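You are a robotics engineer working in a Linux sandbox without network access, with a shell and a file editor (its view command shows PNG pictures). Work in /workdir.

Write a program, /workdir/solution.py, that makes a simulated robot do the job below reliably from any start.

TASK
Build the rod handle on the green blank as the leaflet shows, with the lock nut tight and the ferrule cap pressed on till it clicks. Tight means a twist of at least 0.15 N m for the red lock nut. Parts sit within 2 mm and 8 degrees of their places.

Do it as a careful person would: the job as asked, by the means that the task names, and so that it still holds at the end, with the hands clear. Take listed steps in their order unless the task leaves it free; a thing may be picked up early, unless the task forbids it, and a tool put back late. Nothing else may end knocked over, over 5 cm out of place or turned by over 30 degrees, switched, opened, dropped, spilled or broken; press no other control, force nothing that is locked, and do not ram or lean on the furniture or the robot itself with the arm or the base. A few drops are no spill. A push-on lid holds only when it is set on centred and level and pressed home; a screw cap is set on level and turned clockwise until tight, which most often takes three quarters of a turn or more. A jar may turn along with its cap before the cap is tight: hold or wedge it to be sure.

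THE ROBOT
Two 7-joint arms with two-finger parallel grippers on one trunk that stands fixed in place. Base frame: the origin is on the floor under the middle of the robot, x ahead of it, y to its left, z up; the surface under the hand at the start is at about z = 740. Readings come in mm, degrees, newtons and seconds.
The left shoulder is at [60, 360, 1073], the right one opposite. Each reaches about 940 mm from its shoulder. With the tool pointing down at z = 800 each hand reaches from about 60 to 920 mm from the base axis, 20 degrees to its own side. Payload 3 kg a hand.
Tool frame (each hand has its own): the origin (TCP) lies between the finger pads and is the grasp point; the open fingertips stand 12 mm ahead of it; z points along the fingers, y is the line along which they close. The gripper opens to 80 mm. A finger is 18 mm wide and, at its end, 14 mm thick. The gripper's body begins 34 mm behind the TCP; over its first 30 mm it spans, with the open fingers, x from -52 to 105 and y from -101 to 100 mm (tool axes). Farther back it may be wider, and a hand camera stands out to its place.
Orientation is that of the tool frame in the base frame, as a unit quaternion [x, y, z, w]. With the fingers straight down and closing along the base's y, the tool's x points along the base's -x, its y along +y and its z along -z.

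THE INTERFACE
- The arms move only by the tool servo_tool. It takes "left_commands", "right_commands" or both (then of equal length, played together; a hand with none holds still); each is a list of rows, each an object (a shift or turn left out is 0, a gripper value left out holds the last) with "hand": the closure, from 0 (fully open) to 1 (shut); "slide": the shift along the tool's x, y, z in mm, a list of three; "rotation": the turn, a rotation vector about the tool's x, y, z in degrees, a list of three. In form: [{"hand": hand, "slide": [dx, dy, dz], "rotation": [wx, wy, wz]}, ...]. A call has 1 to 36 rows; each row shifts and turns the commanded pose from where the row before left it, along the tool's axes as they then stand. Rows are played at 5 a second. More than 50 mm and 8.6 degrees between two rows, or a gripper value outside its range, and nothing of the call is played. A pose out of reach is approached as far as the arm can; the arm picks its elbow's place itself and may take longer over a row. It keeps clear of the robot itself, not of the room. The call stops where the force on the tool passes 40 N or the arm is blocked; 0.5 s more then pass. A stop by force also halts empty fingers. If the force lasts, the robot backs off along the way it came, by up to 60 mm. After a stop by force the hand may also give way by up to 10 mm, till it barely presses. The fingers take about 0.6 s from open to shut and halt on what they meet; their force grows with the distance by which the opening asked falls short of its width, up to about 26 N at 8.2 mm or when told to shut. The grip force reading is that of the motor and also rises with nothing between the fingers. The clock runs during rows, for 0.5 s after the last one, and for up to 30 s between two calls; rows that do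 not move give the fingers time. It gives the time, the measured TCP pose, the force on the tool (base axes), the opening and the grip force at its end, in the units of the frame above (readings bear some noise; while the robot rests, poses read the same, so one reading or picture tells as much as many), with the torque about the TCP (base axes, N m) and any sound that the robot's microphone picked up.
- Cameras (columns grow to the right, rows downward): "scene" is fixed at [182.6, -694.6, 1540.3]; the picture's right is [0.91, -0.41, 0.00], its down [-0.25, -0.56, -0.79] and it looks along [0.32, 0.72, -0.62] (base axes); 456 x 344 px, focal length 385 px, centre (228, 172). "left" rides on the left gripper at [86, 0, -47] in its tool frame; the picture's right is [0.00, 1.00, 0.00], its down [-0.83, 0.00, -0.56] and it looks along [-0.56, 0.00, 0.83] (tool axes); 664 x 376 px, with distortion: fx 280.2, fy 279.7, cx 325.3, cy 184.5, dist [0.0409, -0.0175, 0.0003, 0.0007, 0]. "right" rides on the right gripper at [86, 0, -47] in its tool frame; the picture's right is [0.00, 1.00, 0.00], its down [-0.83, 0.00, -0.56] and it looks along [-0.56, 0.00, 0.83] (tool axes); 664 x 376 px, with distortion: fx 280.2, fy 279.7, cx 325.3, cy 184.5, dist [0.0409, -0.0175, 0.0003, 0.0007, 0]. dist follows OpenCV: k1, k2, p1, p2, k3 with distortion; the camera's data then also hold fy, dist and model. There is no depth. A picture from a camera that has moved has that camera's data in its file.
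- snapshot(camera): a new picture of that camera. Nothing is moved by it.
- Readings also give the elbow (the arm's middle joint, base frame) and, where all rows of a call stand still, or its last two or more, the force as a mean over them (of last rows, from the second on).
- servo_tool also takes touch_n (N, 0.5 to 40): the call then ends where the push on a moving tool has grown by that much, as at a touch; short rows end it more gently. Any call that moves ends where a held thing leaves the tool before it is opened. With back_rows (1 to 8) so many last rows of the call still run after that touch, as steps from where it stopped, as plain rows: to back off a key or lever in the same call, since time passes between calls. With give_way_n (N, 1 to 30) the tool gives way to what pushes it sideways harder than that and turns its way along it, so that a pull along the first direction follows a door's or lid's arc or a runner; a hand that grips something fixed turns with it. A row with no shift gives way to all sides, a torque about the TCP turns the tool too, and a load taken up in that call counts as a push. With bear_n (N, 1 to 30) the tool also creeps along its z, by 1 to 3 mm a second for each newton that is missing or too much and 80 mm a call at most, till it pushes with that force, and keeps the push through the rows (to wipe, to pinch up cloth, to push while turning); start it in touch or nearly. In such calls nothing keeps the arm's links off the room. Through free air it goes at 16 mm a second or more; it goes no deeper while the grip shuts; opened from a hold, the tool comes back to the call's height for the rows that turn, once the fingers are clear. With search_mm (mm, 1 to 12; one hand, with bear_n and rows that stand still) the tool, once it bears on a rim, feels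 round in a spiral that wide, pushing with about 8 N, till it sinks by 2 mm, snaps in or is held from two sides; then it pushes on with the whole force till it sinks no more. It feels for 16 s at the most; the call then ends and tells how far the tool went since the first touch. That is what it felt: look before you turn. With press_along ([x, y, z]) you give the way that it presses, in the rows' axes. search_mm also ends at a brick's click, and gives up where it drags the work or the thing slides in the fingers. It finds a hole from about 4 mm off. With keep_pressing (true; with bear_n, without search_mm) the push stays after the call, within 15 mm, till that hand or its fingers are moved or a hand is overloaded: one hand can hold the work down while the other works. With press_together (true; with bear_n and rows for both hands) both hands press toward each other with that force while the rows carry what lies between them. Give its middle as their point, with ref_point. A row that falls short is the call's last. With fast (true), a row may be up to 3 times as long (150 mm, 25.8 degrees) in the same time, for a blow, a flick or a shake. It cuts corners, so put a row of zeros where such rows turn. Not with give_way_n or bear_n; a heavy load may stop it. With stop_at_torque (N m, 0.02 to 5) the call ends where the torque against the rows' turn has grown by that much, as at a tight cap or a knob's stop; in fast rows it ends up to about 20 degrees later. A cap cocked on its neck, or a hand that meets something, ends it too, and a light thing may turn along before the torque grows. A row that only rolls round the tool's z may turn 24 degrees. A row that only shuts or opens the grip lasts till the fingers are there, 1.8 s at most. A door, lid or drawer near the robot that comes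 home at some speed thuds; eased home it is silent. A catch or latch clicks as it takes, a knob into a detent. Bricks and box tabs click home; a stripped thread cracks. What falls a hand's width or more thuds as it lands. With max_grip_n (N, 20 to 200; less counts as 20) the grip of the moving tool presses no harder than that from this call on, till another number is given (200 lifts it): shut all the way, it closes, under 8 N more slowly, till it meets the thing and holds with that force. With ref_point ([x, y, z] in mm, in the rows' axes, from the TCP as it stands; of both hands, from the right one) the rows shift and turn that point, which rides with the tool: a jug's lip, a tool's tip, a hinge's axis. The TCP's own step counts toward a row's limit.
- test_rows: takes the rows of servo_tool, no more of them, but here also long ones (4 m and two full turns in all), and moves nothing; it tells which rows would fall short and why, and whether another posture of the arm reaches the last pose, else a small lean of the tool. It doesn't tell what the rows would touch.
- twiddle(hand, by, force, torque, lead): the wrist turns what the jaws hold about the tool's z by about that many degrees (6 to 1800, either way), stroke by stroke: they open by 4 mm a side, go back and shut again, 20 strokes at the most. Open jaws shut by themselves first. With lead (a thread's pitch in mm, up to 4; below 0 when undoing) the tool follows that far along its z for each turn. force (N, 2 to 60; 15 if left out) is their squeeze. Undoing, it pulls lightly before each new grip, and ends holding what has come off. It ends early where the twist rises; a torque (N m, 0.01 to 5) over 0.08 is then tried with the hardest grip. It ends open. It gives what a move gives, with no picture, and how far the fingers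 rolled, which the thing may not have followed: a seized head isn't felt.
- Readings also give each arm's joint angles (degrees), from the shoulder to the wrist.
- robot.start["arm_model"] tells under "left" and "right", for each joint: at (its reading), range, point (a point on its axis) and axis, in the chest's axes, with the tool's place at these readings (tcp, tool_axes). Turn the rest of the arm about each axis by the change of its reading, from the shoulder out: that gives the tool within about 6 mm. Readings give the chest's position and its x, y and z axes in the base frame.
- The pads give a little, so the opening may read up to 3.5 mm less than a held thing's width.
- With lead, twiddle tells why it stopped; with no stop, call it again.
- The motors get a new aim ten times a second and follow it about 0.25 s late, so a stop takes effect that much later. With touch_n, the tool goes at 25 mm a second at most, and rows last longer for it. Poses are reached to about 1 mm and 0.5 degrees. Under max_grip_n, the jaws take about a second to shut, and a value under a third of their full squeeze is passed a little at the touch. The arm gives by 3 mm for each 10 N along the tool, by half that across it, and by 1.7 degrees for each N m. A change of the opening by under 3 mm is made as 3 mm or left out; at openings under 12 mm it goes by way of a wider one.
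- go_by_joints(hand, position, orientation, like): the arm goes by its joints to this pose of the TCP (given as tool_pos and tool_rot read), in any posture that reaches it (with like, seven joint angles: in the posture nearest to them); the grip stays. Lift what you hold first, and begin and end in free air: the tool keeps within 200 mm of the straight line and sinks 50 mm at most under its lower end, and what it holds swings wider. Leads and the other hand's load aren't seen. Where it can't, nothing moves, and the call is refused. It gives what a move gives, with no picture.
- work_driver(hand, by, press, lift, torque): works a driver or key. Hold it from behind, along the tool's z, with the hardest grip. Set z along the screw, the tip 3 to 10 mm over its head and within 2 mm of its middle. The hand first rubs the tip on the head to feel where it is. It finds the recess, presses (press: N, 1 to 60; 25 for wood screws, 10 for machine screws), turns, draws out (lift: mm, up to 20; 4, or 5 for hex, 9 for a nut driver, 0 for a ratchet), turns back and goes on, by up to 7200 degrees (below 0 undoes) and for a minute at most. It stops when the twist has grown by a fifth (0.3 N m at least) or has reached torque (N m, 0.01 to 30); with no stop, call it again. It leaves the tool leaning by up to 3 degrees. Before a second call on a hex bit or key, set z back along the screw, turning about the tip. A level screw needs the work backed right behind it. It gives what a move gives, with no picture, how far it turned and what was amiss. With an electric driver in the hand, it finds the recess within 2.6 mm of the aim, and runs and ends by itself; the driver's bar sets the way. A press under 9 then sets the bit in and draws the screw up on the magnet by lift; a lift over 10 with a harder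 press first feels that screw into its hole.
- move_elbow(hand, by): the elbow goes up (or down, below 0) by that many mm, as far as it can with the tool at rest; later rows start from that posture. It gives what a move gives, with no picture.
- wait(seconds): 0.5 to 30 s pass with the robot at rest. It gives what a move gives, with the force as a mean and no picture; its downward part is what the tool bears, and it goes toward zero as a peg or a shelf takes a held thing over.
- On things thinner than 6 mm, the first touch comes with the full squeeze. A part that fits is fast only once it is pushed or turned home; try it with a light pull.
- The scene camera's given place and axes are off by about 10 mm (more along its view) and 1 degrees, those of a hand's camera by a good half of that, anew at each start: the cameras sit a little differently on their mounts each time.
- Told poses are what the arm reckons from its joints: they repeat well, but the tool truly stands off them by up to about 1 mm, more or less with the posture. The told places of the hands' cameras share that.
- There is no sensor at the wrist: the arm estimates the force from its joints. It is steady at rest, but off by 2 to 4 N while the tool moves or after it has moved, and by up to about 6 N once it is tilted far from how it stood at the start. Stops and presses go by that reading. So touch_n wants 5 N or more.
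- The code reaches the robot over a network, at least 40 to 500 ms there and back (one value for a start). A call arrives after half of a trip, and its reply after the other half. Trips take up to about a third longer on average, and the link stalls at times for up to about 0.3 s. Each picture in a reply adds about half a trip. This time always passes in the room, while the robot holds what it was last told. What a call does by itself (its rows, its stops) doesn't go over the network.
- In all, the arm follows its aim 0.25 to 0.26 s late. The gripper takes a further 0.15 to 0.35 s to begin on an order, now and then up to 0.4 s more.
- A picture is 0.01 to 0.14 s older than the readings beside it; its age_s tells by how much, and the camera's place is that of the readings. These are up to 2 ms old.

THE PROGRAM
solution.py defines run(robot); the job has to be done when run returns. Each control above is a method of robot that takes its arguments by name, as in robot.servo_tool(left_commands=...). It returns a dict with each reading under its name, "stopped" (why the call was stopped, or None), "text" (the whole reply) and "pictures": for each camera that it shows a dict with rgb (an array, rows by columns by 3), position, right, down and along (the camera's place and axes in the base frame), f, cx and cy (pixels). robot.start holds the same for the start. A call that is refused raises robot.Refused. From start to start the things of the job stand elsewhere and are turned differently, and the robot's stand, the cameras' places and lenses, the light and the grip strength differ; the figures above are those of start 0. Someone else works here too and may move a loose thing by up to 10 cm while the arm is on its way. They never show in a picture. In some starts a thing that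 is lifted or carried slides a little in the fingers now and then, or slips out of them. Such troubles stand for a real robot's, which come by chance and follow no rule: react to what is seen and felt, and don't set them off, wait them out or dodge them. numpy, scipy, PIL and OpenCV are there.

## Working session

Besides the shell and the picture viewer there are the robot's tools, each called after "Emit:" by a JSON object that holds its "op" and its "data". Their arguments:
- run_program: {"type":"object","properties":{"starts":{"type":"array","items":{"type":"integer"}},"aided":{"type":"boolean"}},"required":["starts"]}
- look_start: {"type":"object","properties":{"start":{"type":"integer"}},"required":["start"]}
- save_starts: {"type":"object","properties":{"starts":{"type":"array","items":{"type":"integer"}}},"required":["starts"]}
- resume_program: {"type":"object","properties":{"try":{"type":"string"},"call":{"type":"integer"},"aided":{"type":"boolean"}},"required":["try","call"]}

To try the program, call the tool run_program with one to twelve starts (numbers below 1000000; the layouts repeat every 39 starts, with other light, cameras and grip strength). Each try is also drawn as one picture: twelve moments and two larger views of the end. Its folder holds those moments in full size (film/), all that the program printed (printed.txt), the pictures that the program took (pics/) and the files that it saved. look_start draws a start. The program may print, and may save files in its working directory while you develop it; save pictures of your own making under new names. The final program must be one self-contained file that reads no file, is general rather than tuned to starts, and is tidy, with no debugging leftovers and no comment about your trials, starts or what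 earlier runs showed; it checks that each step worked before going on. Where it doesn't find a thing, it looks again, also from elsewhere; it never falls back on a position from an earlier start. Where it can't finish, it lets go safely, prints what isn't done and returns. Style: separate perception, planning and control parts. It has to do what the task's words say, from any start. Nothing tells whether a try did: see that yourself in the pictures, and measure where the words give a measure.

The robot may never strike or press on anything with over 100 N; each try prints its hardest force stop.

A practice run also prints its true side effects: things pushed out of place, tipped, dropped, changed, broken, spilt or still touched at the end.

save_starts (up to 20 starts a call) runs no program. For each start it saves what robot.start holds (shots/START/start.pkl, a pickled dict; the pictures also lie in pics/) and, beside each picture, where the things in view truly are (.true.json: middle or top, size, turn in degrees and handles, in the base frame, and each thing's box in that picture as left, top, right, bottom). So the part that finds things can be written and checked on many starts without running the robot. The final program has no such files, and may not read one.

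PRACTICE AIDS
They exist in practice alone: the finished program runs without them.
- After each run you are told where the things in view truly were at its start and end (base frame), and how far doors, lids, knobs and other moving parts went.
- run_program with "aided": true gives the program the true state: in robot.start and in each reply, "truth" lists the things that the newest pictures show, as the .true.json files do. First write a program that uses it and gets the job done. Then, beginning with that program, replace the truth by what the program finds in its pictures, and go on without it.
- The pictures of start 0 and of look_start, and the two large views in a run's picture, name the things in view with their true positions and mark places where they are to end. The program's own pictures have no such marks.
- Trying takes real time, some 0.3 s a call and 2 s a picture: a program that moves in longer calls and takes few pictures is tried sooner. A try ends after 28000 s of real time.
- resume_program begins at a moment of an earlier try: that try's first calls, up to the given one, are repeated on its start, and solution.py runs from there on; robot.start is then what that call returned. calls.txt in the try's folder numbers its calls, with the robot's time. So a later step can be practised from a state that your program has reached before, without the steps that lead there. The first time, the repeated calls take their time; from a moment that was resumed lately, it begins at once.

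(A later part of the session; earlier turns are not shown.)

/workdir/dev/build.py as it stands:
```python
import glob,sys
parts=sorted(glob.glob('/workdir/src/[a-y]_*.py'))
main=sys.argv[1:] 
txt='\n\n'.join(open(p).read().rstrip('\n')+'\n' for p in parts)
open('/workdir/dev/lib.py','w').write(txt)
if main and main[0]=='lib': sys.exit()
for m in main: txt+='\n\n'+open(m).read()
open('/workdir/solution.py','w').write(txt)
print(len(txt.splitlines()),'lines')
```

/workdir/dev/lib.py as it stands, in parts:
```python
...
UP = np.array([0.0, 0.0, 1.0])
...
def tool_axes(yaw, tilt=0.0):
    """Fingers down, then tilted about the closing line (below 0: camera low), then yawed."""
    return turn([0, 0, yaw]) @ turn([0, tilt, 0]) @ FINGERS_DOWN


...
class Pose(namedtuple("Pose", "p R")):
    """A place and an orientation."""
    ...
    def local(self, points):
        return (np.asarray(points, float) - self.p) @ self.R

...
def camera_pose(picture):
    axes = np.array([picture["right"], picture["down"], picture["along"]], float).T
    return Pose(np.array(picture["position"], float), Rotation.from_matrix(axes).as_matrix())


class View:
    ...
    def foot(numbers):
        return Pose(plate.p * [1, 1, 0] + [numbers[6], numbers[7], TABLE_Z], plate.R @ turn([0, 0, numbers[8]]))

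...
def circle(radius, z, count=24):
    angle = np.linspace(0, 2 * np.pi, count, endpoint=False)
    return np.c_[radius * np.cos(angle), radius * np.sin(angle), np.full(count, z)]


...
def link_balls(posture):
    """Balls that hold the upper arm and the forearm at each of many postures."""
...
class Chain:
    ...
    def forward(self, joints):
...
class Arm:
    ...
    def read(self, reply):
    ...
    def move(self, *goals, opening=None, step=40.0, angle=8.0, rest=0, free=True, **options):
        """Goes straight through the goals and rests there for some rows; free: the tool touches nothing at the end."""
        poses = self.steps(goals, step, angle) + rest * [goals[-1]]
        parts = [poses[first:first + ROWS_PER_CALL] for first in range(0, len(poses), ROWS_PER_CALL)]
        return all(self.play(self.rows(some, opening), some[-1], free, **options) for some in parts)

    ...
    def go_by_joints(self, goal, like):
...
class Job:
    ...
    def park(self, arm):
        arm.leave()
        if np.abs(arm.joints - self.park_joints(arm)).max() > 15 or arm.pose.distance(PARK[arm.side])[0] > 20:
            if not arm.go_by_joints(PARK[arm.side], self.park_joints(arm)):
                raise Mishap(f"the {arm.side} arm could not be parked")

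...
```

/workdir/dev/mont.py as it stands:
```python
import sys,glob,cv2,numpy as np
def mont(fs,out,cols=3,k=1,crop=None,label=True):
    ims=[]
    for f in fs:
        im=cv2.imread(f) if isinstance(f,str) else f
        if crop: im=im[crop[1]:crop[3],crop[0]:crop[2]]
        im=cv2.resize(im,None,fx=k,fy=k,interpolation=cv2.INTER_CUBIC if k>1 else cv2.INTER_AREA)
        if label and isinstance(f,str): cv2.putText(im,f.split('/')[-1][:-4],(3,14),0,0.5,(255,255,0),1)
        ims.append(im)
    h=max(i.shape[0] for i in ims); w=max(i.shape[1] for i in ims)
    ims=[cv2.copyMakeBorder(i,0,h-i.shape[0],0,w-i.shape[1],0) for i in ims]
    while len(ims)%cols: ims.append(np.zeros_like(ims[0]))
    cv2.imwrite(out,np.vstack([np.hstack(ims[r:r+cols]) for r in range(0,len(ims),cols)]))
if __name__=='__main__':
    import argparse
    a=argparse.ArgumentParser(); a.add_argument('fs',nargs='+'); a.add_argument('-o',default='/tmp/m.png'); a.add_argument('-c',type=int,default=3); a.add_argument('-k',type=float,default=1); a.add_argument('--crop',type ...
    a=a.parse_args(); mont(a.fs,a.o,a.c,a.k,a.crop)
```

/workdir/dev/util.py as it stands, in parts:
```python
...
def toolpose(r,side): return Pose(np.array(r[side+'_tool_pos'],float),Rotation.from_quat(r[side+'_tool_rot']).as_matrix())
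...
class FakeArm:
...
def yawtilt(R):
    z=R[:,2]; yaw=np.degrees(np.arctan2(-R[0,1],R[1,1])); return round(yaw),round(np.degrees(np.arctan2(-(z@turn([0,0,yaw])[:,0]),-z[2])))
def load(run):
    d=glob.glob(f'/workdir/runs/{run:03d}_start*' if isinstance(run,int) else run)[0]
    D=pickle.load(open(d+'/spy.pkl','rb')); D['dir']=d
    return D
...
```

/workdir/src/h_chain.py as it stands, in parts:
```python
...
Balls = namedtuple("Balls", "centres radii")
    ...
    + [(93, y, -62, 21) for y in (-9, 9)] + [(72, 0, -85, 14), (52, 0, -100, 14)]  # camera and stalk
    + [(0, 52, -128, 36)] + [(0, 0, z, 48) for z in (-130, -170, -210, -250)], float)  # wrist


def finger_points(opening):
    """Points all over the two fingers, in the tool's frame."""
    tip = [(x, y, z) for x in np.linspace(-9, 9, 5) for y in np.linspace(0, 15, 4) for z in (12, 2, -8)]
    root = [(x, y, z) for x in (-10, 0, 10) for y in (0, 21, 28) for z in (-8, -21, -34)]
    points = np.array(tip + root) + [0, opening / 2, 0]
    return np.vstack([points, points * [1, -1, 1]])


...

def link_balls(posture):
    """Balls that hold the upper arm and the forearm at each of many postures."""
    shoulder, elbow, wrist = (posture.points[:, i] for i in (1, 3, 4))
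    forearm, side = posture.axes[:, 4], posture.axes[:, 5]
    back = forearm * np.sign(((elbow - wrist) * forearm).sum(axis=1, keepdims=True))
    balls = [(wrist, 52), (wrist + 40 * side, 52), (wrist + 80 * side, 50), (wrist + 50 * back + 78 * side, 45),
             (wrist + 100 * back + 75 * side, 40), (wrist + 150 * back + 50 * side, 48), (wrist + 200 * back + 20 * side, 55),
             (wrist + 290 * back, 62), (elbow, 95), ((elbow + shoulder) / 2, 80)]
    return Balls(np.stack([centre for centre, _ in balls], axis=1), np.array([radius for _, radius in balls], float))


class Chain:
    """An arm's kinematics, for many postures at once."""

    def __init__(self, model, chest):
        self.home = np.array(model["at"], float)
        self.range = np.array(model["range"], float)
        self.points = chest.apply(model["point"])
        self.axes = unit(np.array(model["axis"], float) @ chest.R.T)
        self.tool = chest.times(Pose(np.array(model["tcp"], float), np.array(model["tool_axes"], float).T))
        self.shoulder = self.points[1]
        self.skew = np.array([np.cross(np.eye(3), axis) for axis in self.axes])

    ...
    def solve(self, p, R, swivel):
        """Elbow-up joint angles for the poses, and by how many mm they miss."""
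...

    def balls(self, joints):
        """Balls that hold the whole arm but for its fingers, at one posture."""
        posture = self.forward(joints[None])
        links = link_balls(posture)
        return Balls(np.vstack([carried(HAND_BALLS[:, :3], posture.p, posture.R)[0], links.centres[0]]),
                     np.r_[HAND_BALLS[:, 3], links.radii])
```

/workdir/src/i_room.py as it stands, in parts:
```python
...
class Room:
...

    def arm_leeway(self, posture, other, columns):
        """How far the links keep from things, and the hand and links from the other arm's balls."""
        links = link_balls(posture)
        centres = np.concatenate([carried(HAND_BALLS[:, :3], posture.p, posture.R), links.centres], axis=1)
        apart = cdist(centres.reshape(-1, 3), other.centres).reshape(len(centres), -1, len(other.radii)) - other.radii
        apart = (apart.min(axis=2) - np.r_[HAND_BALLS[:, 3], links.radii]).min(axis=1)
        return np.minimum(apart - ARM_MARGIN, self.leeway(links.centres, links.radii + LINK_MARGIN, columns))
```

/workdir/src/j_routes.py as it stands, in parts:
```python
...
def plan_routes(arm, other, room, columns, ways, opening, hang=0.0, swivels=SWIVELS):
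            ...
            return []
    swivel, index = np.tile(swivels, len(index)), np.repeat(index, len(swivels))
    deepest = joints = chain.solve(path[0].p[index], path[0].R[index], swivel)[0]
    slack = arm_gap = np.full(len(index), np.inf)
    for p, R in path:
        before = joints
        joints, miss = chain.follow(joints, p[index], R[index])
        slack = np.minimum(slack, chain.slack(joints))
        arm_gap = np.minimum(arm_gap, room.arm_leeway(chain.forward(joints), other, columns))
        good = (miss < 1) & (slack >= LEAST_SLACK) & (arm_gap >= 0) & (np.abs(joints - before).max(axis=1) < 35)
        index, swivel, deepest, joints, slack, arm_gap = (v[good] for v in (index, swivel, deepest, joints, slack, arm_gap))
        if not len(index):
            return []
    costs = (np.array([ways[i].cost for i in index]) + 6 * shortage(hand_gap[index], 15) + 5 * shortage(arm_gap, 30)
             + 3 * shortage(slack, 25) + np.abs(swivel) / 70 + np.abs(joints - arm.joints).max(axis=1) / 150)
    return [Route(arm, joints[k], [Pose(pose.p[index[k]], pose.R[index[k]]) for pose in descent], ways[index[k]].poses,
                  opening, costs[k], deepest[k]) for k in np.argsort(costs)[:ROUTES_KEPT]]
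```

Emit:
{"op": "run_program", "data": {"starts": [1,2,3,4,5,7], "aided": true}}

```text
start 1: the program ran to its end; ended at 925 s after 428 calls; force stops 0; side effects: none; picture: runs/018_start1/film.png
truly, at the start (base frame, mm): rubber butt ring middle [636.0, 23.0, 749.0], turned 65.0 degrees; pale cork ring middle [519.0, -95.0, 746.0], turned -16.0 degrees; dark cork ring middle [524.0, 29.0, 746.0], turned 153.0 degrees; pale cork ring middle [392.0, -11.0, 746.0], turned 25.0 degrees; pale cork ring middle [688.0, -50.0, 746.0], turned 78.0 degrees; dark cork ring middle [427.0, -142.0, 746.0], turned 30.0 degrees; pale cork ring middle [748.0, -166.0, 746.0], turned 55.0 degrees; gold trim ring middle [538.0, -247.0, 744.0], turned -148.0 degrees; reel seat middle [531.0, -356.0, 777.0], turned 107.0 degrees; sliding hood middle [611.0, -60.0, 747.0], turned 116.0 degrees; tapered fore grip middle [478.0, -442.0, 757.0], turned -155.0 degrees; winding check middle [698.0, -241.0, 744.0], turned 40.0 degrees; red lock nut middle [742.0, -83.0, 746.0], turned -178.0 degrees; yellow ferrule cap middle [561.0, -440.0, 749.0], turned 36.0 degrees
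truly, at the end (base frame, mm): rubber butt ring middle [615.0, -180.0, 775.0], turned 58.0 degrees; pale cork ring middle [615.0, -180.0, 815.0], turned 13.0 degrees; dark cork ring middle [615.0, -180.0, 841.0], turned 126.0 degrees; pale cork ring middle [615.0, -180.0, 828.0], turned -23.0 degrees; pale cork ring middle [615.0, -180.0, 790.0], turned 78.0 degrees; dark cork ring middle [615.0, -180.0, 803.0], turned 73.0 degrees; pale cork ring middle [616.0, -180.0, 853.0], turned 40.0 degrees; gold trim ring middle [615.0, -180.0, 864.0], turned -148.0 degrees; reel seat middle [615.0, -180.0, 905.0], turned 105.0 degrees; sliding hood middle [615.0, -180.0, 916.0], turned 119.0 degrees; tapered fore grip middle [615.0, -180.0, 959.0], turned -139.0 degrees; winding check middle [615.0, -180.0, 980.0], turned 70.0 degrees; red lock nut middle [615.0, -180.0, 929.0], turned 147.0 degrees; yellow ferrule cap middle [615.0, -180.0, 1008.0], turned 49.0 degrees
left 0 calls 428 pics 119 cpu 25 ['[65]    touch at [-0.8 -0.7 -5.4] [ 0.5 -1.6 -0.1] stopped in row 6 (left hand): the force on the tool changed by as much as was asked; the commanded ', '[114]    touch at [-0.4 -0.5 -6. ] [ 0.6 -1.1  0.3] stopped in row 6 (left hand): the force on the tool changed by as much as was asked; the commanded', '[138]    touch at [ 1.   0.4 -5.3] [ 3.6 -1.7 -0.6] stopped in row 6 (right hand): the force on the tool changed by as much as was asked; the commande', '[163]    touch at [-0.6 -0.1 -3.6] [ 1.8 -1.3  0.1] stopped in row 6 (right hand): the force on the tool changed by as much as was asked; the commande', '[368]    touch at [-0.   0.8 -5.5] [ 3.7 -0.2  0.4] stopped in row 6 (right hand): the force on the tool changed by as much as was asked; the commande']

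start 2: the program ran to its end; ended at 769 s after 430 calls; force stops 0; side effects: none; picture: runs/018_start2/film.png
truly, at the start (base frame, mm): rubber butt ring middle [726.0, -124.0, 749.0], turned 87.0 degrees; pale cork ring middle [651.0, 68.0, 746.0], turned -142.0 degrees; dark cork ring middle [748.0, 101.0, 746.0], turned -13.0 degrees; pale cork ring middle [567.0, -65.0, 746.0], turned 37.0 degrees; pale cork ring middle [768.0, 179.0, 746.0], turned 51.0 degrees; dark cork ring middle [591.0, 77.0, 746.0], turned 164.0 degrees; pale cork ring middle [569.0, 157.0, 746.0], turned 160.0 degrees; gold trim ring middle [793.0, -87.0, 744.0], turned -90.0 degrees; reel seat middle [665.0, -166.0, 777.0], turned -30.0 degrees; sliding hood middle [671.0, 136.0, 747.0], turned 98.0 degrees; tapered fore grip middle [613.0, -146.0, 757.0], turned 110.0 degrees; winding check middle [565.0, -163.0, 744.0], turned -1.0 degrees; red lock nut middle [487.0, 26.0, 746.0], turned -180.0 degrees; yellow ferrule cap middle [588.0, -378.0, 749.0], turned 167.0 degrees
truly, at the end (base frame, mm): rubber butt ring middle [665.0, -30.0, 775.0], turned 25.0 degrees; pale cork ring middle [665.0, -30.0, 828.0], turned -144.0 degrees; dark cork ring middle [665.0, -30.0, 841.0], turned -26.0 degrees; pale cork ring middle [665.0, -30.0, 815.0], turned 21.0 degrees; pale cork ring middle [665.0, -30.0, 853.0], turned 21.0 degrees; dark cork ring middle [665.0, -30.0, 803.0], turned 148.0 degrees; pale cork ring middle [665.0, -30.0, 790.0], turned 144.0 degrees; gold trim ring middle [665.0, -30.0, 864.0], turned -120.0 degrees; reel seat middle [665.0, -30.0, 905.0], turned -19.0 degrees; sliding hood middle [665.0, -30.0, 916.0], turned 113.0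 degrees; tapered fore grip middle [665.0, -30.0, 959.0], turned 124.0 degrees; winding check middle [665.0, -30.0, 980.0], turned -31.0 degrees; red lock nut middle [665.0, -30.0, 929.0], turned 162.0 degrees; yellow ferrule cap middle [665.0, -30.0, 1008.0], turned -131.0 degrees
left 0 calls 430 pics 119 cpu 31 ['[41]    touch at [-0.3  0.6 -5.4] [-0.2 -0.4  0.7] stopped in row 6 (right hand): the force on the tool changed by as much as was asked; the commanded', '[366]    touch at [-0.1 -0.5 -5. ] [ 0.3 -0.1  1.5] stopped in row 6 (right hand): the force on the tool changed by as much as was asked; the commande', '[413]    touch at [-0.7 -0.2 -6.2] [ 0.6 -0.6  1. ] stopped in row 6 (right hand): the force on the tool changed by as much as was asked; the commande']

start 3: the program ran to its end; ended at 304 s after 158 calls; force stops 1, the hardest at 40 N; side effects: none; picture: runs/018_start3/film.png
truly, at the start (base frame, mm): rubber butt ring middle [722.0, 291.0, 749.0], turned -179.0 degrees; pale cork ring middle [842.0, 166.0, 746.0], turned -146.0 degrees; dark cork ring middle [733.0, 381.0, 746.0], turned 48.0 degrees; pale cork ring middle [752.0, -32.0, 746.0], turned -177.0 degrees; pale cork ring middle [767.0, 494.0, 746.0], turned -77.0 degrees; dark cork ring middle [647.0, 391.0, 746.0], turned 141.0 degrees; pale cork ring middle [658.0, 235.0, 746.0], turned -114.0 degrees; gold trim ring middle [514.0, 302.0, 744.0], turned -130.0 degrees; reel seat middle [664.0, 27.0, 777.0], turned -47.0 degrees; sliding hood middle [718.0, 238.0, 747.0], turned -25.0 degrees; tapered fore grip middle [497.0, 98.0, 757.0], turned -97.0 degrees; winding check middle [564.0, 73.0, 744.0], turned 168.0 degrees; red lock nut middle [602.0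, -168.0, 746.0], turned 16.0 degrees; yellow ferrule cap middle [695.0, -154.0, 749.0], turned -116.0 degrees
truly, at the end (base frame, mm): rubber butt ring middle [715.0, 120.0, 775.0], turned 139.0 degrees; pale cork ring middle [842.0, 166.0, 746.0], turned -146.0 degrees; dark cork ring middle [715.0, 120.0, 803.0], turned 36.0 degrees; pale cork ring middle [752.0, -32.0, 746.0], turned -177.0 degrees; pale cork ring middle [715.0, 120.0, 816.0], turned -136.0 degrees; dark cork ring middle [647.0, 391.0, 746.0], turned 141.0 degrees; pale cork ring middle [715.0, 120.0, 790.0], turned -99.0 degrees; gold trim ring middle [514.0, 302.0, 744.0], turned -130.0 degrees; reel seat middle [664.0, 27.0, 777.0], turned -47.0 degrees; sliding hood middle [718.0, 238.0, 747.0], turned -25.0 degrees; tapered fore grip middle [497.0, 98.0, 757.0], turned -97.0 degrees; winding check middle [564.0, 73.0, 744.0], turned 168.0 degrees; red lock nut middle [602.0, -168.0, 746.0], turned 16.0 degrees; yellow ferrule cap middle [695.0, -154.0, 749.0], turned -116.0 degrees
left 10 calls 158 pics 54 cpu 30 ['[41]    touch at [ 0.5 -1.2 -5. ] [0.6 0.6 0.7] stopped in row 6 (left hand): the force on the tool changed by as much as was asked; the commanded pos', '[115] route failed stopped in row 9 (left hand): the force on the tool passed its limit at 40 N (the readings are from after the stop); the commanded ', '[115] MISHAP no way to the work was found', '[126] route failed stopped in row 9 (left hand): the arm was blocked (forearm on something outside); the commanded pose is now the measured one [ -5.3', '[126] MISHAP no way to the work was found', '[137] route failed stopped in row 9 (left hand): the arm was blocked (forearm on something outside); the commanded pose is now the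 measured one [ -5.2', '[137] MISHAP no way to the work was found', '[148] route failed stopped in row 9 (left hand): the arm was blocked; the commanded pose is now the measured one [ -5.3  64.8  35.1  57.  -35.5  59.1 ', '[148] MISHAP no way to the work was found']

start 4: the program ran to its end; ended at 776 s after 422 calls; force stops 0; side effects: none; picture: runs/018_start4/film.png
truly, at the start (base frame, mm): rubber butt ring middle [820.0, -48.0, 749.0], turned 76.0 degrees; pale cork ring middle [550.0, -188.0, 746.0], turned -60.0 degrees; dark cork ring middle [624.0, 244.0, 746.0], turned 110.0 degrees; pale cork ring middle [615.0, -18.0, 746.0], turned 19.0 degrees; pale cork ring middle [789.0, 203.0, 746.0], turned -45.0 degrees; dark cork ring middle [646.0, 79.0, 746.0], turned 17.0 degrees; pale cork ring middle [582.0, 48.0, 746.0], turned -17.0 degrees; gold trim ring middle [744.0, 69.0, 744.0], turned -61.0 degrees; reel seat middle [752.0, -482.0, 777.0], turned 61.0 degrees; sliding hood middle [758.0, -196.0, 747.0], turned -31.0 degrees; tapered fore grip middle [840.0, -378.0, 757.0], turned -57.0 degrees; winding check middle [780.0, -298.0, 744.0], turned -135.0 degrees; red lock nut middle [549.0, -128.0, 746.0], turned 8.0 degrees; yellow ferrule cap middle [590.0, -362.0, 749.0], turned -126.0 degrees
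truly, at the end (base frame, mm): rubber butt ring middle [665.0, -130.0, 775.0], turned 61.0 degrees; pale cork ring middle [665.0, -130.0, 828.0], turned -28.0 degrees; dark cork ring middle [665.0, -130.0, 841.0], turned 140.0 degrees; pale cork ring middle [665.0, -130.0, 815.0], turned 4.0 degrees; pale cork ring middle [665.0, -130.0, 853.0], turned -90.0 degrees; dark cork ring middle [665.0, -129.0, 803.0], turned -14.0 degrees; pale cork ring middle [665.0, -130.0, 790.0], turned -33.0 degrees; gold trim ring middle [665.0, -130.0, 864.0], turned -95.0 degrees; reel seat middle [665.0, -130.0, 905.0], turned 44.0 degrees; sliding hood middle [665.0, -130.0, 916.0], turned -76.0 degrees; tapered fore grip middle [665.0, -130.0, 959.0], turned -11.0 degrees; winding check middle [780.0, -298.0, 744.0], turned -135.0 degrees; red lock nut middle [665.0, -130.0, 929.0], turned 17.0 degrees; yellow ferrule cap middle [590.0, -362.0, 749.0], turned -126.0 degrees
left 2 calls 422 pics 123 cpu 30 ['[41]    touch at [-0.3 -0.3 -5.2] [1.6 0.5 1.3] stopped in row 6 (right hand): the force on the tool changed by as much as was asked; the commanded po', '[65]    touch at [ 0.2 -0.1 -6. ] [1.7 0.1 1.3] stopped in row 6 (right hand): the force on the tool changed by as much as was asked; the commanded po', '[376] MISHAP the winding check was no longer there', '[388] MISHAP the winding check was no longer there', '[400] MISHAP the winding check was no longer there', '[412] MISHAP the winding check was no longer there']

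start 5: the program ran to its end; ended at 151 s after 67 calls; force stops 2, the hardest at 90 N; side effects: none; picture: runs/018_start5/film.png
truly, at the start (base frame, mm): rubber butt ring middle [785.0, 94.0, 749.0], turned -78.0 degrees; pale cork ring middle [551.0, 448.0, 746.0], turned -62.0 degrees; dark cork ring middle [794.0, 290.0, 746.0], turned 112.0 degrees; pale cork ring middle [828.0, 20.0, 746.0], turned 157.0 degrees; pale cork ring middle [541.0, 6.0, 746.0], turned 38.0 degrees; dark cork ring middle [747.0, 182.0, 746.0], turned 102.0 degrees; pale cork ring middle [480.0, 192.0, 746.0], turned 51.0 degrees; gold trim ring middle [647.0, 278.0, 744.0], turned 68.0 degrees; reel seat middle [723.0, -107.0, 777.0], turned -76.0 degrees; sliding hood middle [750.0, 22.0, 747.0], turned 127.0 degrees; tapered fore grip middle [565.0, -128.0, 757.0], turned -13.0 degrees; winding check middle [652.0, -57.0, 744.0], turned 172.0 degrees; red lock nut middle [531.0, -57.0, 746.0], turned -40.0 degrees; yellow ferrule cap middle [768.0, -136.0, 749.0], turned 8.0 degrees
truly, at the end (base frame, mm): rubber butt ring middle [785.0, 94.0, 749.0], turned -78.0 degrees; pale cork ring middle [551.0, 448.0, 746.0], turned -62.0 degrees; dark cork ring middle [794.0, 290.0, 746.0], turned 112.0 degrees; pale cork ring middle [828.0, 20.0, 746.0], turned 157.0 degrees; pale cork ring middle [541.0, 6.0, 746.0], turned 38.0 degrees; dark cork ring middle [747.0, 182.0, 746.0], turned 102.0 degrees; pale cork ring middle [480.0, 192.0, 746.0], turned 51.0 degrees; gold trim ring middle [647.0, 278.0, 744.0], turned 68.0 degrees; reel seat middle [723.0, -107.0, 777.0], turned -76.0 degrees; sliding hood middle [750.0, 22.0, 747.0], turned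 127.0 degrees; tapered fore grip middle [565.0, -128.0, 757.0], turned -13.0 degrees; winding check middle [652.0, -57.0, 744.0], turned 172.0 degrees; red lock nut middle [531.0, -57.0, 746.0], turned -40.0 degrees; yellow ferrule cap middle [768.0, -136.0, 749.0], turned 8.0 degrees
left 14 calls 67 pics 26 cpu 22 ['[25] route failed stopped in row 9 (left hand): the arm was blocked (forearm on something outside); the commanded pose is now the measured one [ -0.1 ', '[25] MISHAP no way to the work was found', '[36] route failed stopped in row 9 (left hand): the force on the tool passed its limit at 77 N (the readings are from after the stop); the commanded p', '[36] MISHAP no way to the work was found', '[47] route failed stopped in row 9 (left hand): the arm was blocked (forearm on something outside); the commanded pose is now the measured one [ -0.5 ', '[47] MISHAP no way to the work was found', '[58] route failed stopped in row 9 (left hand): the force on the tool passed its limit at 90 N (the readings are from after the stop); the commanded p', '[58] MISHAP no way to the work was found']

start 7: the program ran to its end; ended at 130 s after 63 calls; force stops 0; side effects: none; picture: runs/018_start7/film.png
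truly, at the start (base frame, mm): rubber butt ring middle [578.0, 8.0, 749.0], turned 29.0 degrees; pale cork ring middle [695.0, 60.0, 746.0], turned 90.0 degrees; dark cork ring middle [524.0, 109.0, 746.0], turned 158.0 degrees; pale cork ring middle [749.0, 176.0, 746.0], turned -85.0 degrees; pale cork ring middle [810.0, 100.0, 746.0], turned 122.0 degrees; dark cork ring middle [846.0, -46.0, 746.0], turned 8.0 degrees; pale cork ring middle [595.0, -105.0, 746.0], turned -38.0 degrees; gold trim ring middle [755.0, 68.0, 744.0], turned -80.0 degrees; reel seat middle [647.0, -196.0, 777.0], turned 175.0 degrees; sliding hood middle [838.0, -222.0, 747.0], turned 5.0 degrees; tapered fore grip middle [731.0, -471.0, 757.0], turned -9.0 degrees; winding check middle [709.0, -236.0, 744.0], turned -17.0 degrees; red lock nut middle [585.0, -197.0, 746.0], turned 88.0 degrees; yellow ferrule cap middle [849.0, -143.0, 749.0], turned -179.0 degrees
truly, at the end (base frame, mm): rubber butt ring middle [606.0, 342.0, 757.0], turned -108.0 degrees; pale cork ring middle [695.0, 60.0, 746.0], turned 90.0 degrees; dark cork ring middle [496.0, 152.0, 746.0], turned -165.0 degrees; pale cork ring middle [749.0, 176.0, 746.0], turned -85.0 degrees; pale cork ring middle [810.0, 100.0, 746.0], turned 122.0 degrees; dark cork ring middle [846.0, -46.0, 746.0], turned 8.0 degrees; pale cork ring middle [595.0, -105.0, 746.0], turned -38.0 degrees; gold trim ring middle [755.0, 68.0, 744.0], turned -80.0 degrees; reel seat middle [647.0, -196.0, 777.0], turned 175.0 degrees; sliding hood middle [838.0, -222.0, 747.0], turned 5.0 degrees; tapered fore grip middle [731.0, -471.0, 757.0], turned -9.0 degrees; winding check middle [709.0, -236.0, 744.0], turned -17.0 degrees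; red lock nut middle [585.0, -197.0, 746.0], turned 88.0 degrees; yellow ferrule cap middle [849.0, -143.0, 749.0], turned -179.0 degrees
left 14 calls 63 pics 29 cpu 22 ['[32] MISHAP the right arm was stopped on its way up: stopped in row 10 (right hand): the held thing left the tool; the commanded pose is now the measu', '[41] MISHAP no rubber butt ring was found within reach', '[48] MISHAP no rubber butt ring was found within reach', '[55] MISHAP no rubber butt ring was found within reach']
```

```bash
cd /workdir && cut -c1-420 runs/018_start5/notes.txt | head -12; ls runs/018_start5/film; sed -n 20,27p runs/018_start5/calls.txt | cut -c1-250
```

```text
[15] left [-4.8 -4.   0.1] [664.5  70.8 740. ] [0.8 0.6 0.6]
[23] right [-0.9 -6.3 -2.4] [665.8  71.1 740. ] [0.9 0.6 0.7]
[23] parts 14 of 14 []
[25] route failed stopped in row 9 (left hand): the arm was blocked (forearm on something outside); the commanded pose is now the measured one [ -0.1  62.6  34.9  61.4 -33.3  64.3  18.3] [ -2.3  47.7  43.6  53.6 -30.7  88.2  16.4]
[25] MISHAP no way to the work was found
[34] parts 14 of 14 []
[36] route failed stopped in row 9 (left hand): the force on the tool passed its limit at 77 N (the readings are from after the stop); the commanded pose is now the measured one [ -0.1  62.6  35.   61.3 -33.8  65.2  18.2] [ -2.3  47.7  43.6  53.6 -30.7  88.2  16.4]
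[36] MISHAP no way to the work was found
[45] parts 14 of 14 []
[47] route failed stopped in row 9 (left hand): the arm was blocked (forearm on something outside); the commanded pose is now the measured one [ -0.5  62.4  35.3  61.9 -34.   65.1  18.9] [ -2.3  47.7  43.6  53.6 -30.7  88.2  16.4]
[47] MISHAP no way to the work was found
[56] parts 14 of 14 []
00_0s.png
01_15s.png
02_22s.png
03_40s.png
04_53s.png
05_69s.png
06_80s.png
07_94s.png
08_113s.png
09_132s.png
10_140s.png
11_151s.png
20 40.3 s servo_tool
21 40.5 s snapshot
22 42.9 s servo_tool
23 45.4 s go_by_joints
24 53.5 s go_by_joints
25 55.9 s servo_tool
26 58.1 s servo_tool
27 61.7 s go_by_joints
```

View /workdir/runs/018_start5/film.png

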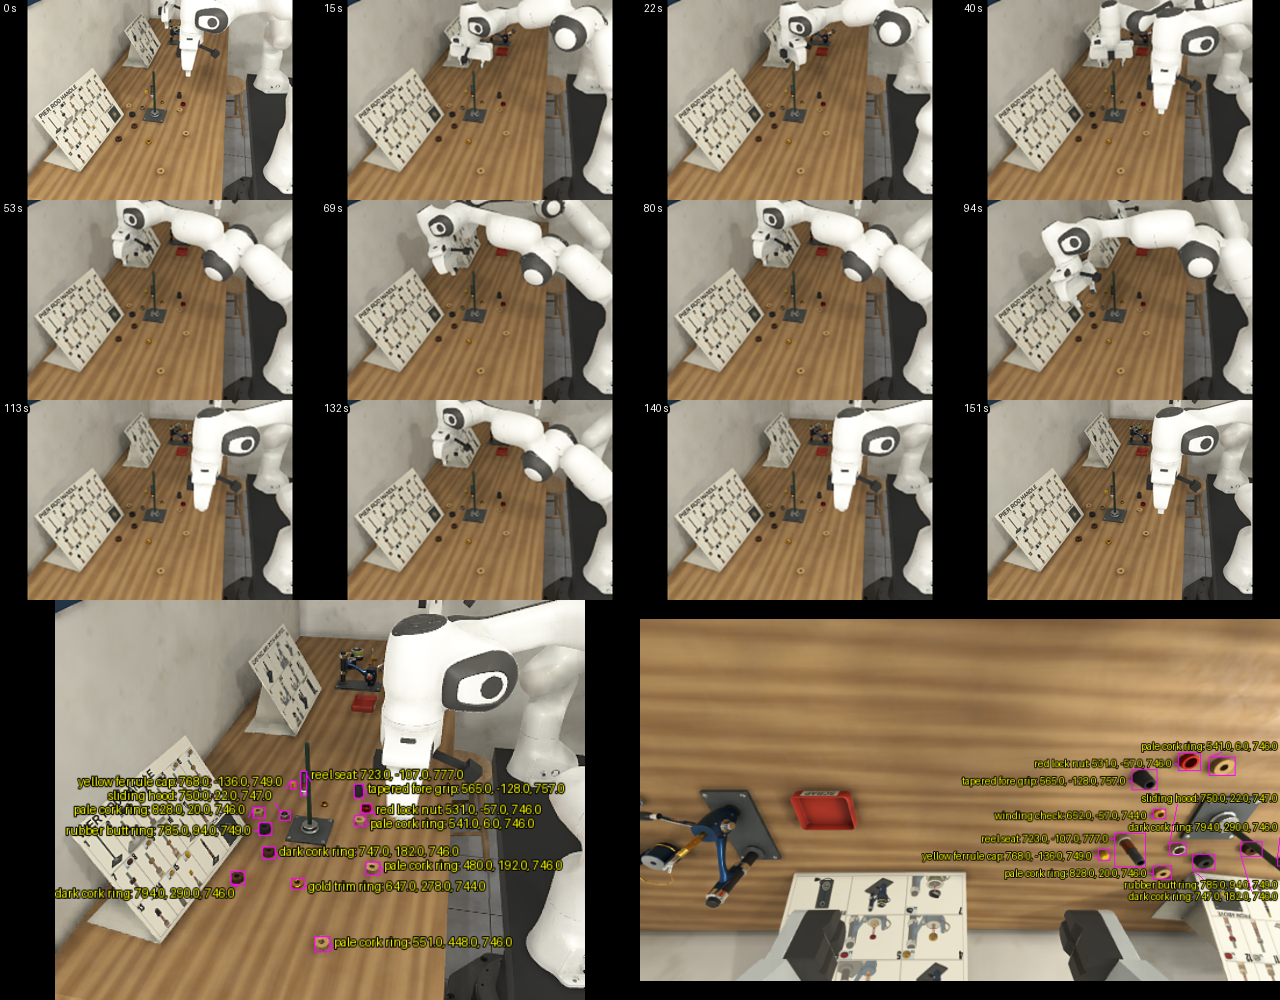

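```bash
cd /workdir && cat > /tmp/a.py <<'E'
from util import *
for s in (5,3):
    D=load(f'/workdir/runs/018_start{s}'); st=D['start']
    arm=FakeArm(st,'left'); foot=Pose(*D['feet']['left']); tip=foot.p+271*UP
    for i,(n,k,r) in enumerate(D['log']):
        if r.get('stopped') and 'row 9' in r['stopped']:
            j=np.array(r['left_joint angles']); P=arm.chain.forward(j[None]); B=link_balls(P)
            print(s,i+1,r['stopped'][:70],'tool',r['left_tool_pos'],yawtilt(toolpose(r,'left').R),'F',r['left_ft_force'],r['left_torque'])
            print('  gaps',np.linalg.norm(B.centres[0]-tip,axis=1)-B.radii)
            w=P.points[0,4]; fa=P.axes[0,4]; side=P.axes[0,5]; back=fa*np.sign((P.points[0,3]-w)@fa); third=np.cross(back,side)
            print('  tip in forearm frame (back,side,third)',(tip-w)@back,(tip-w)@side,(tip-w)@third, 'elbow',(P.points[0,3]-w)@back,(P.points[0,3]-w)@side,(P.points[0,3]-w)@third, r['left_elbow'],P.points[0,3])
            rows=k['left_commands']; print('  rows',len(rows),np.round(rows[8]['slide'],1))
E
dev/py /tmp/a.py
```

```text
5 25 stopped in row 9 (left hand): the arm was blocked (forearm on somethin tool [787.2, 91.9, 854.6] (-15, -1) F [0.8, 0.7, -1.6] [-0.07, 0.0, 0.01]
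  gaps [ 47.76  83.94 123.8  139.78 166.8  175.41 194.43 263.93 312.85 452.  ]
  tip in forearm frame (back,side,third) -20.99772118246734 -86.59437040695985 44.862707632466076 elbow 384.040885181054 -45.33256151525512 68.95137077296859 [372.1, 314.1, 1158.9] [ 371.67  313.51 1158.34]
  rows 12 [0. 0. 0.]
5 36 stopped in row 9 (left hand): the force on the tool passed its limit a tool [785.4, 93.8, 853.8] (-15, 0) F [-0.6, -1.0, 0.9] [0.02, -0.01, -0.01]
  gaps [ 48.05  84.2  124.04 140.03 167.03 175.62 194.61 264.08 312.83 452.  ]
  tip in forearm frame (back,side,third) -21.065121075882757 -86.76070752470855 45.15231640458456 elbow 384.040885181054 -45.932541848887254 68.55312022179942 [371.9, 313.0, 1158.1] [ 371.64  313.39 1158.41]
  rows 12 [0. 0. 0.]
5 47 stopped in row 9 (left hand): the arm was blocked (forearm on somethin tool [784.0, 94.4, 853.3] (-15, 0) F [0.7, 1.7, 0.0] [-0.24, 0.06, 0.01]
  gaps [ 48.66  84.85 124.71 141.07 168.33 177.09 196.16 265.65 314.46 452.62]
  tip in forearm frame (back,side,third) -22.62588030588428 -87.44002642551203 44.446640301803384 elbow 384.040885181054 -46.17155703807677 68.39235652561706 [371.8, 315.0, 1160.1] [ 371.54  315.21 1159.72]
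  rows 12 [0. 0. 0.]
5 58 stopped in row 9 (left hand): the force on the tool passed its limit a tool [784.8, 94.8, 853.4] (-15, 0) F [-0.6, 0.2, -1.9] [-0.11, -0.12, 0.01]
  gaps [ 48.09  84.23 124.07 139.85 166.69 175.14 194.04 263.43 312.1  451.72]
  tip in forearm frame (back,side,third) -20.32610679925615 -86.76055682568072 45.575875074987536 elbow 384.040885181054 -45.692966945836545 68.71304861984595 [371.9, 312.0, 1158.0] [ 371.54  312.23 1158.12]
  rows 12 [0. 0. 0.]
3 115 stopped in row 9 (left hand): the force on the tool passed its limit a tool [843.2, 165.2, 867.0] (-15, -8) F [0.2, 0.5, 0.3] [0.04, 0.04, -0.05]
  gaps [ 55.5   91.89 131.8  151.43 180.88 191.1  210.78 280.45 329.82 475.74]
  tip in forearm frame (back,side,third) -37.27256518599688 -94.34647399073262 35.5621964033118 elbow 383.95394654237674 -48.80448599735298 66.59437404007267 [378.2, 341.0, 1145.1] [ 377.99  341.04 1145.19]
  rows 12 [0. 0. 0.]
3 126 stopped in row 9 (left hand): the arm was blocked (forearm on somethin tool [844.2, 163.7, 867.5] (-15, -8) F [-0.8, -0.7, 1.0] [-0.02, -0.11, -0.07]
  gaps [ 55.5   91.87 131.77 151.4  180.85 191.09 210.77 280.45 329.82 475.74]
  tip in forearm frame (back,side,third) -37.27256518599688 -94.28426257859644 35.726812559145266 elbow 383.95394654237674 -48.68818265650366 66.67940360744372 [378.0, 340.9, 1145.1] [ 377.99  341.04 1145.19]
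  rows 12 [0. 0. 0.]
3 137 stopped in row 9 (left hand): the arm was blocked (forearm on somethin tool [845.8, 168.0, 868.8] (-15, -8) F [-0.7, 0.8, -0.5] [0.05, -0.12, -0.05]
  gaps [ 57.69  94.26 134.26 153.58 182.67 192.41 211.58 280.82 329.61 475.66]
  tip in forearm frame (back,side,third) -36.88459985423328 -96.9948374975398 35.52563481252606 elbow 383.9539465423765 -49.49917345961185 66.07994572631506 [378.0, 341.1, 1144.9] [ 378.03  340.84 1144.96]
  rows 12 [0. 0. 0.]
3 148 stopped in row 9 (left hand): the arm was blocked; the commanded pose  tool [844.5, 165.7, 867.6] (-15, -8) F [0.9, 0.7, -0.4] [-0.09, 0.0, 0.02]
  gaps [ 57.33  93.82 133.77 153.37 182.7  192.69 212.08 281.48 330.74 476.09]
  tip in forearm frame (back,side,third) -37.80868522809443 -96.37137022628525 35.1459387509736 elbow 383.9539465423767 -47.98726226786717 67.185306531935 [378.1, 342.0, 1147.0] [ 377.75  341.72 1146.39]
  rows 12 [0. 0. 0.]
```

```bash
cd /workdir && python3 dev/mont.py runs/018_start5/film/07_94s.png runs/018_start5/film/04_53s.png -c 2 -k 1.6
```

```text
(no output)
```

View /tmp/m.png

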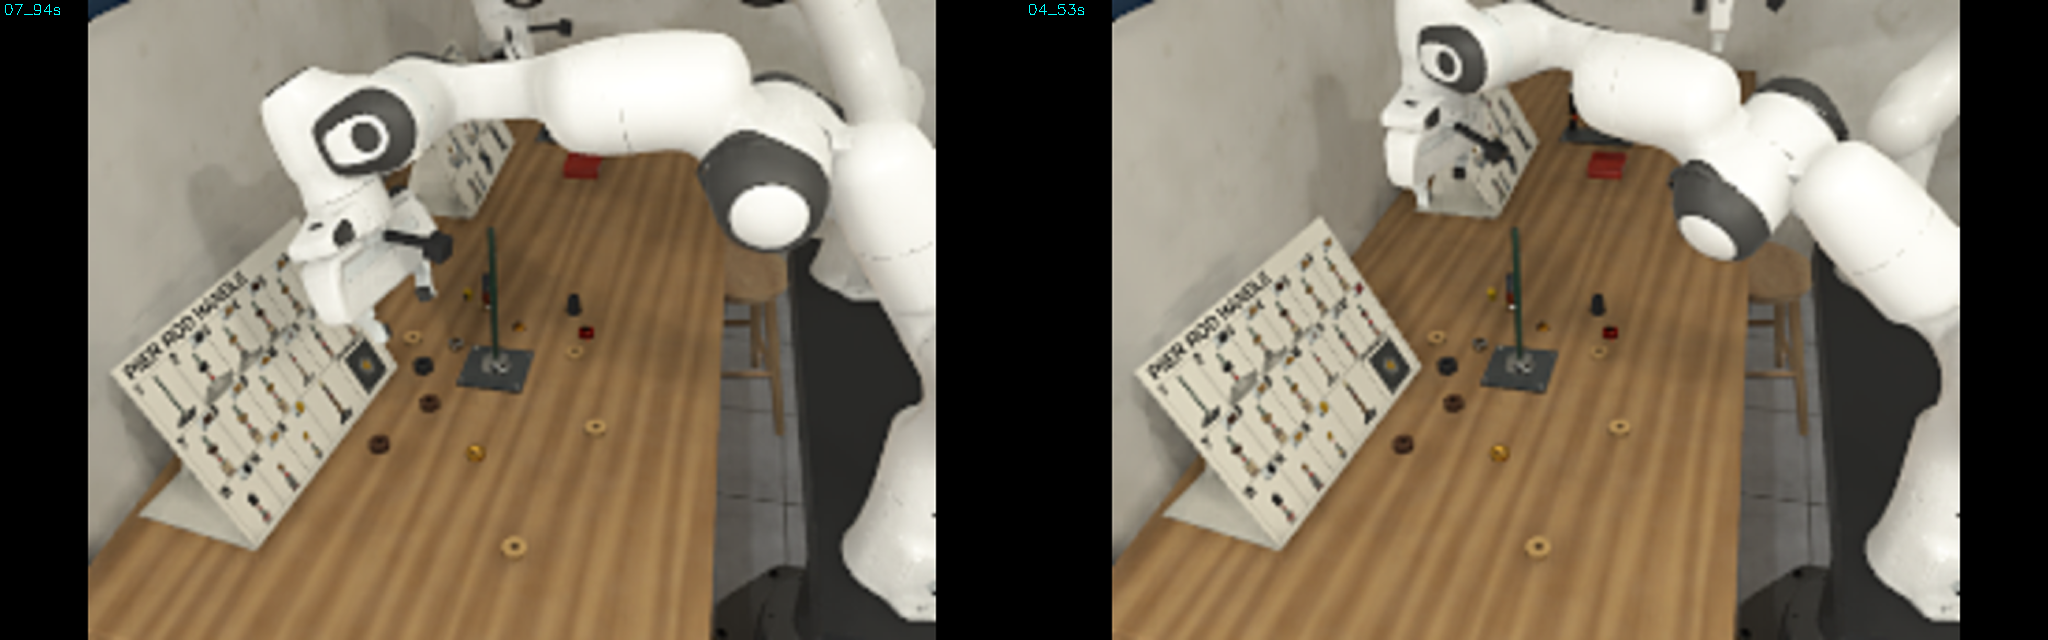

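```bash
cd /workdir && cat > /tmp/a.py <<'E'
from util import *
ims=[]
for s in (0,5,1,3):
    st=pickle.load(open(f'/workdir/shots/{s}/start.pkl','rb')); pic=st['pictures']['scene']; cam=camera_pose(pic); k=2
    im=cv2.resize(np.ascontiguousarray(pic['rgb'][...,::-1]),None,fx=k,fy=k,interpolation=cv2.INTER_CUBIC)
    for side,col in(('left',(0,0,255)),('right',(255,0,0))):
        a=FakeArm(st,side); j=np.array(st[side+'_joint angles']); P=a.chain.forward(j[None]); B=link_balls(P)
        print(s,side,'axis6',P.axes[0,5],'cam y',cam.p[1])
        for c,r in zip(B.centres[0],B.radii):
            q=cam.local(c); 
            if q[2]>50: cv2.circle(im,tuple(int(x) for x in (q[:2]/q[2]*pic['f']+[pic['cx'],pic['cy']])*k),int(r/q[2]*pic['f']*k),col,1,cv2.LINE_AA)
    ims.append(im[:420])
cv2.imwrite('/tmp/m.png',np.vstack([np.hstack(ims[:2]),np.hstack(ims[2:])]))
E
dev/py /tmp/a.py
```

```text
0 left axis6 [0.28 0.96 0.  ] cam y -694.6
0 right axis6 [-0.12  0.99  0.  ] cam y -694.6
5 left axis6 [0.23 0.97 0.  ] cam y 1203.0
5 right axis6 [-0.23  0.97 -0.  ] cam y 1203.0
1 left axis6 [ 0.25  0.97 -0.  ] cam y -700.2
1 right axis6 [-0.23  0.97  0.  ] cam y -700.2
3 left axis6 [ 0.11  0.99 -0.  ] cam y 643.5
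3 right axis6 [-0.34  0.94  0.  ] cam y 643.5
```

View /tmp/m.png

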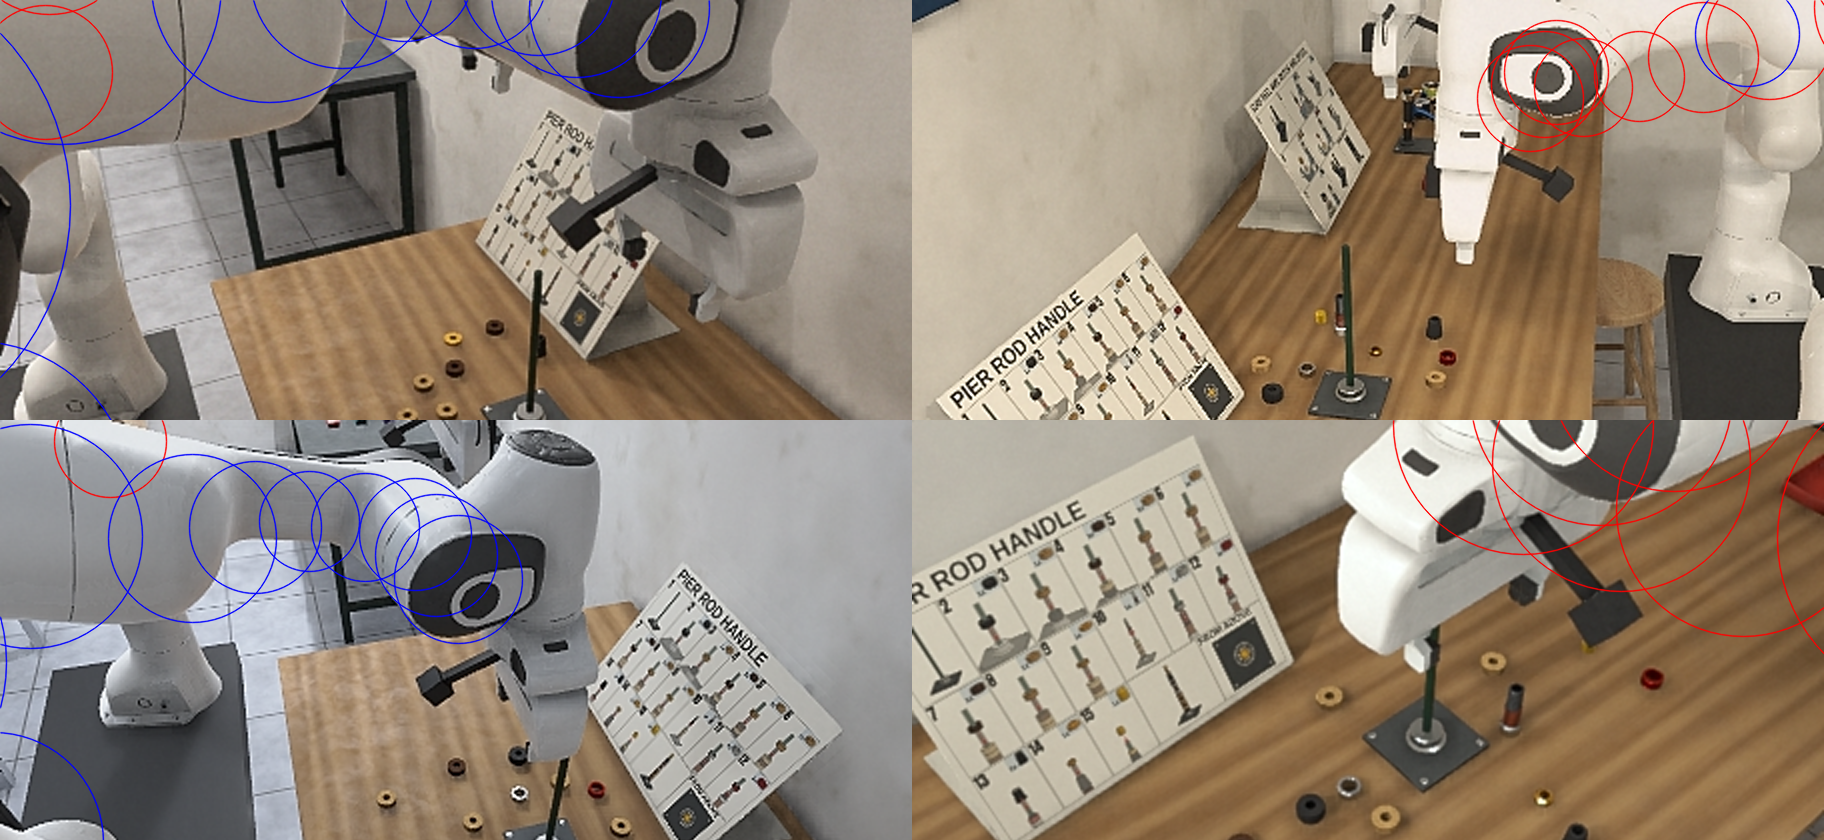

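```bash
cd /workdir
python3 - <<'E'
import re
s=open('src/h_chain.py').read()
s=s.replace("+ [(0, 52, -128, 36)] + [(0, 0, z, 48)","+ [(0, y, -128, 36) for y in (-52, 52)] + [(0, 0, z, 48)")
a=s.index("def link_balls"); b=s.index("class Chain")
s=s[:a]+s[b:]
s=s.replace('''        self.skew = np.array''','''        self.inward = -np.sign(self.shoulder[1])
        self.skew = np.array''')
s=s.replace('''    def balls(self, joints):''','''    def link_balls(self, posture):
        """Balls that hold the upper arm and the forearm, whose neck bends inward, at each of many postures."""
        shoulder, elbow, wrist = (posture.points[:, i] for i in (1, 3, 4))
        forearm, inward = posture.axes[:, 4], self.inward * posture.axes[:, 5]
        back = forearm * np.sign(((elbow - wrist) * forearm).sum(axis=1, keepdims=True))
        centres = [wrist + along * back + aside * inward for along, aside, _ in FOREARM_BALLS] + [elbow, (elbow + shoulder) / 2]
        return Balls(np.stack(centres, axis=1), np.r_[FOREARM_BALLS[:, 2], 95, 80])

    def balls(self, joints):''')
s=s.replace("links = link_balls(posture)","links = self.link_balls(posture)")
s=s.replace('''

def finger_points''','''FOREARM_BALLS = np.array([(0, 0, 52), (0, 40, 52), (0, 80, 50), (50, 78, 45), (100, 75, 40), (150, 50, 48), (200, 20, 55),
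                          (290, 0, 62)], float)


def finger_points''')
open('src/h_chain.py','w').write(s)
s=open('src/i_room.py').read()
s=s.replace("def arm_leeway(self, posture, other, columns):","def arm_leeway(self, chain, joints, other, columns):")
s=s.replace("        links = link_balls(posture)\n","        posture = chain.forward(joints)\n        links = chain.link_balls(posture)\n")
open('src/i_room.py','w').write(s)
s=open('src/j_routes.py').read()
s=s.replace("room.arm_leeway(chain.forward(joints), other, columns)","room.arm_leeway(chain, joints, other, columns)")
open('src/j_routes.py','w').write(s)
E
cat > dev/w_x.py <<'E'
def work(job):
    robot=job.arms[0].robot; pics=[]
    for arm in job.arms: job.park(arm)
    for arm in job.arms:
        s=1 if arm.side=='left' else -1
        for (x,y,z),yaw,tilt,sw in(((700,330,900),0,0,0),((700,330,900),-60,0,35),((700,330,900),60,0,-35),((720,330,950),0,-70,0),((690,330,900),0,20,70)):
            p=np.array([x-40,s*y+(-20 if s>0 else -60),z+40.]); R=tool_axes(s*yaw,tilt)
            j=arm.chain.solve(p[None],R[None],np.array([sw*1.]))[0][0]
            if arm.go_by_joints(Pose(p+170*UP,R),j):
                arm.move(Pose(p,R),step=15.,rest=3)
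                pics.append((arm.side,arm.joints,robot.snapshot(camera='scene')['pictures']['scene'],tuple(arm.pose)))
                arm.move(Pose(p+170*UP,R))
        job.park(arm)
    import pickle; pickle.dump(pics,open('scene.pkl','wb'))
E
python3 dev/build.py dev/main_spy.py dev/w_x.py; python3 - <<'E'
import pickle
for s in range(39):
    st=pickle.load(open(f'/workdir/shots/{s}/start.pkl','rb')); print(s,[round(x) for x in st['pictures']['scene']['position']],end='; ')
E
```

```text
1483 lines
0 [183, -695, 1540]; 1 [314, -700, 1627]; 2 [244, 706, 1551]; 3 [215, 644, 1606]; 4 [288, -811, 1446]; 5 [363, 1203, 1660]; 6 [247, -770, 1872]; 7 [295, 979, 1750]; 8 [93, 685, 1550]; 9 [185, 740, 1474]; 10 [141, 648, 1568]; 11 [286, -986, 1510]; 12 [304, 579, 1657]; 13 [275, 855, 1896]; 14 [370, 809, 1626]; 15 [161, 658, 1640]; 16 [245, 555, 1487]; 17 [438, 895, 1601]; 18 [97, 1042, 1653]; 19 [19, -952, 1598]; 20 [41, 798, 1502]; 21 [351, 586, 1703]; 22 [392, 643, 1513]; 23 [-54, 695, 1292]; 24 [308, 671, 1630]; 25 [133, -684, 1435]; 26 [336, 832, 1546]; 27 [225, -110, 1823]; 28 [217, 541, 1603]; 29 [244, 690, 1417]; 30 [277, 486, 1639]; 31 [486, 617, 1706]; 32 [427, 1032, 1746]; 33 [302, -974, 1774]; 34 [102, 874, 1473]; 35 [403, 583, 1600]; 36 [-65, -690, 1497]; 37 [132, 648, 1481]; 38 [148, 1065, 1639]; 
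```

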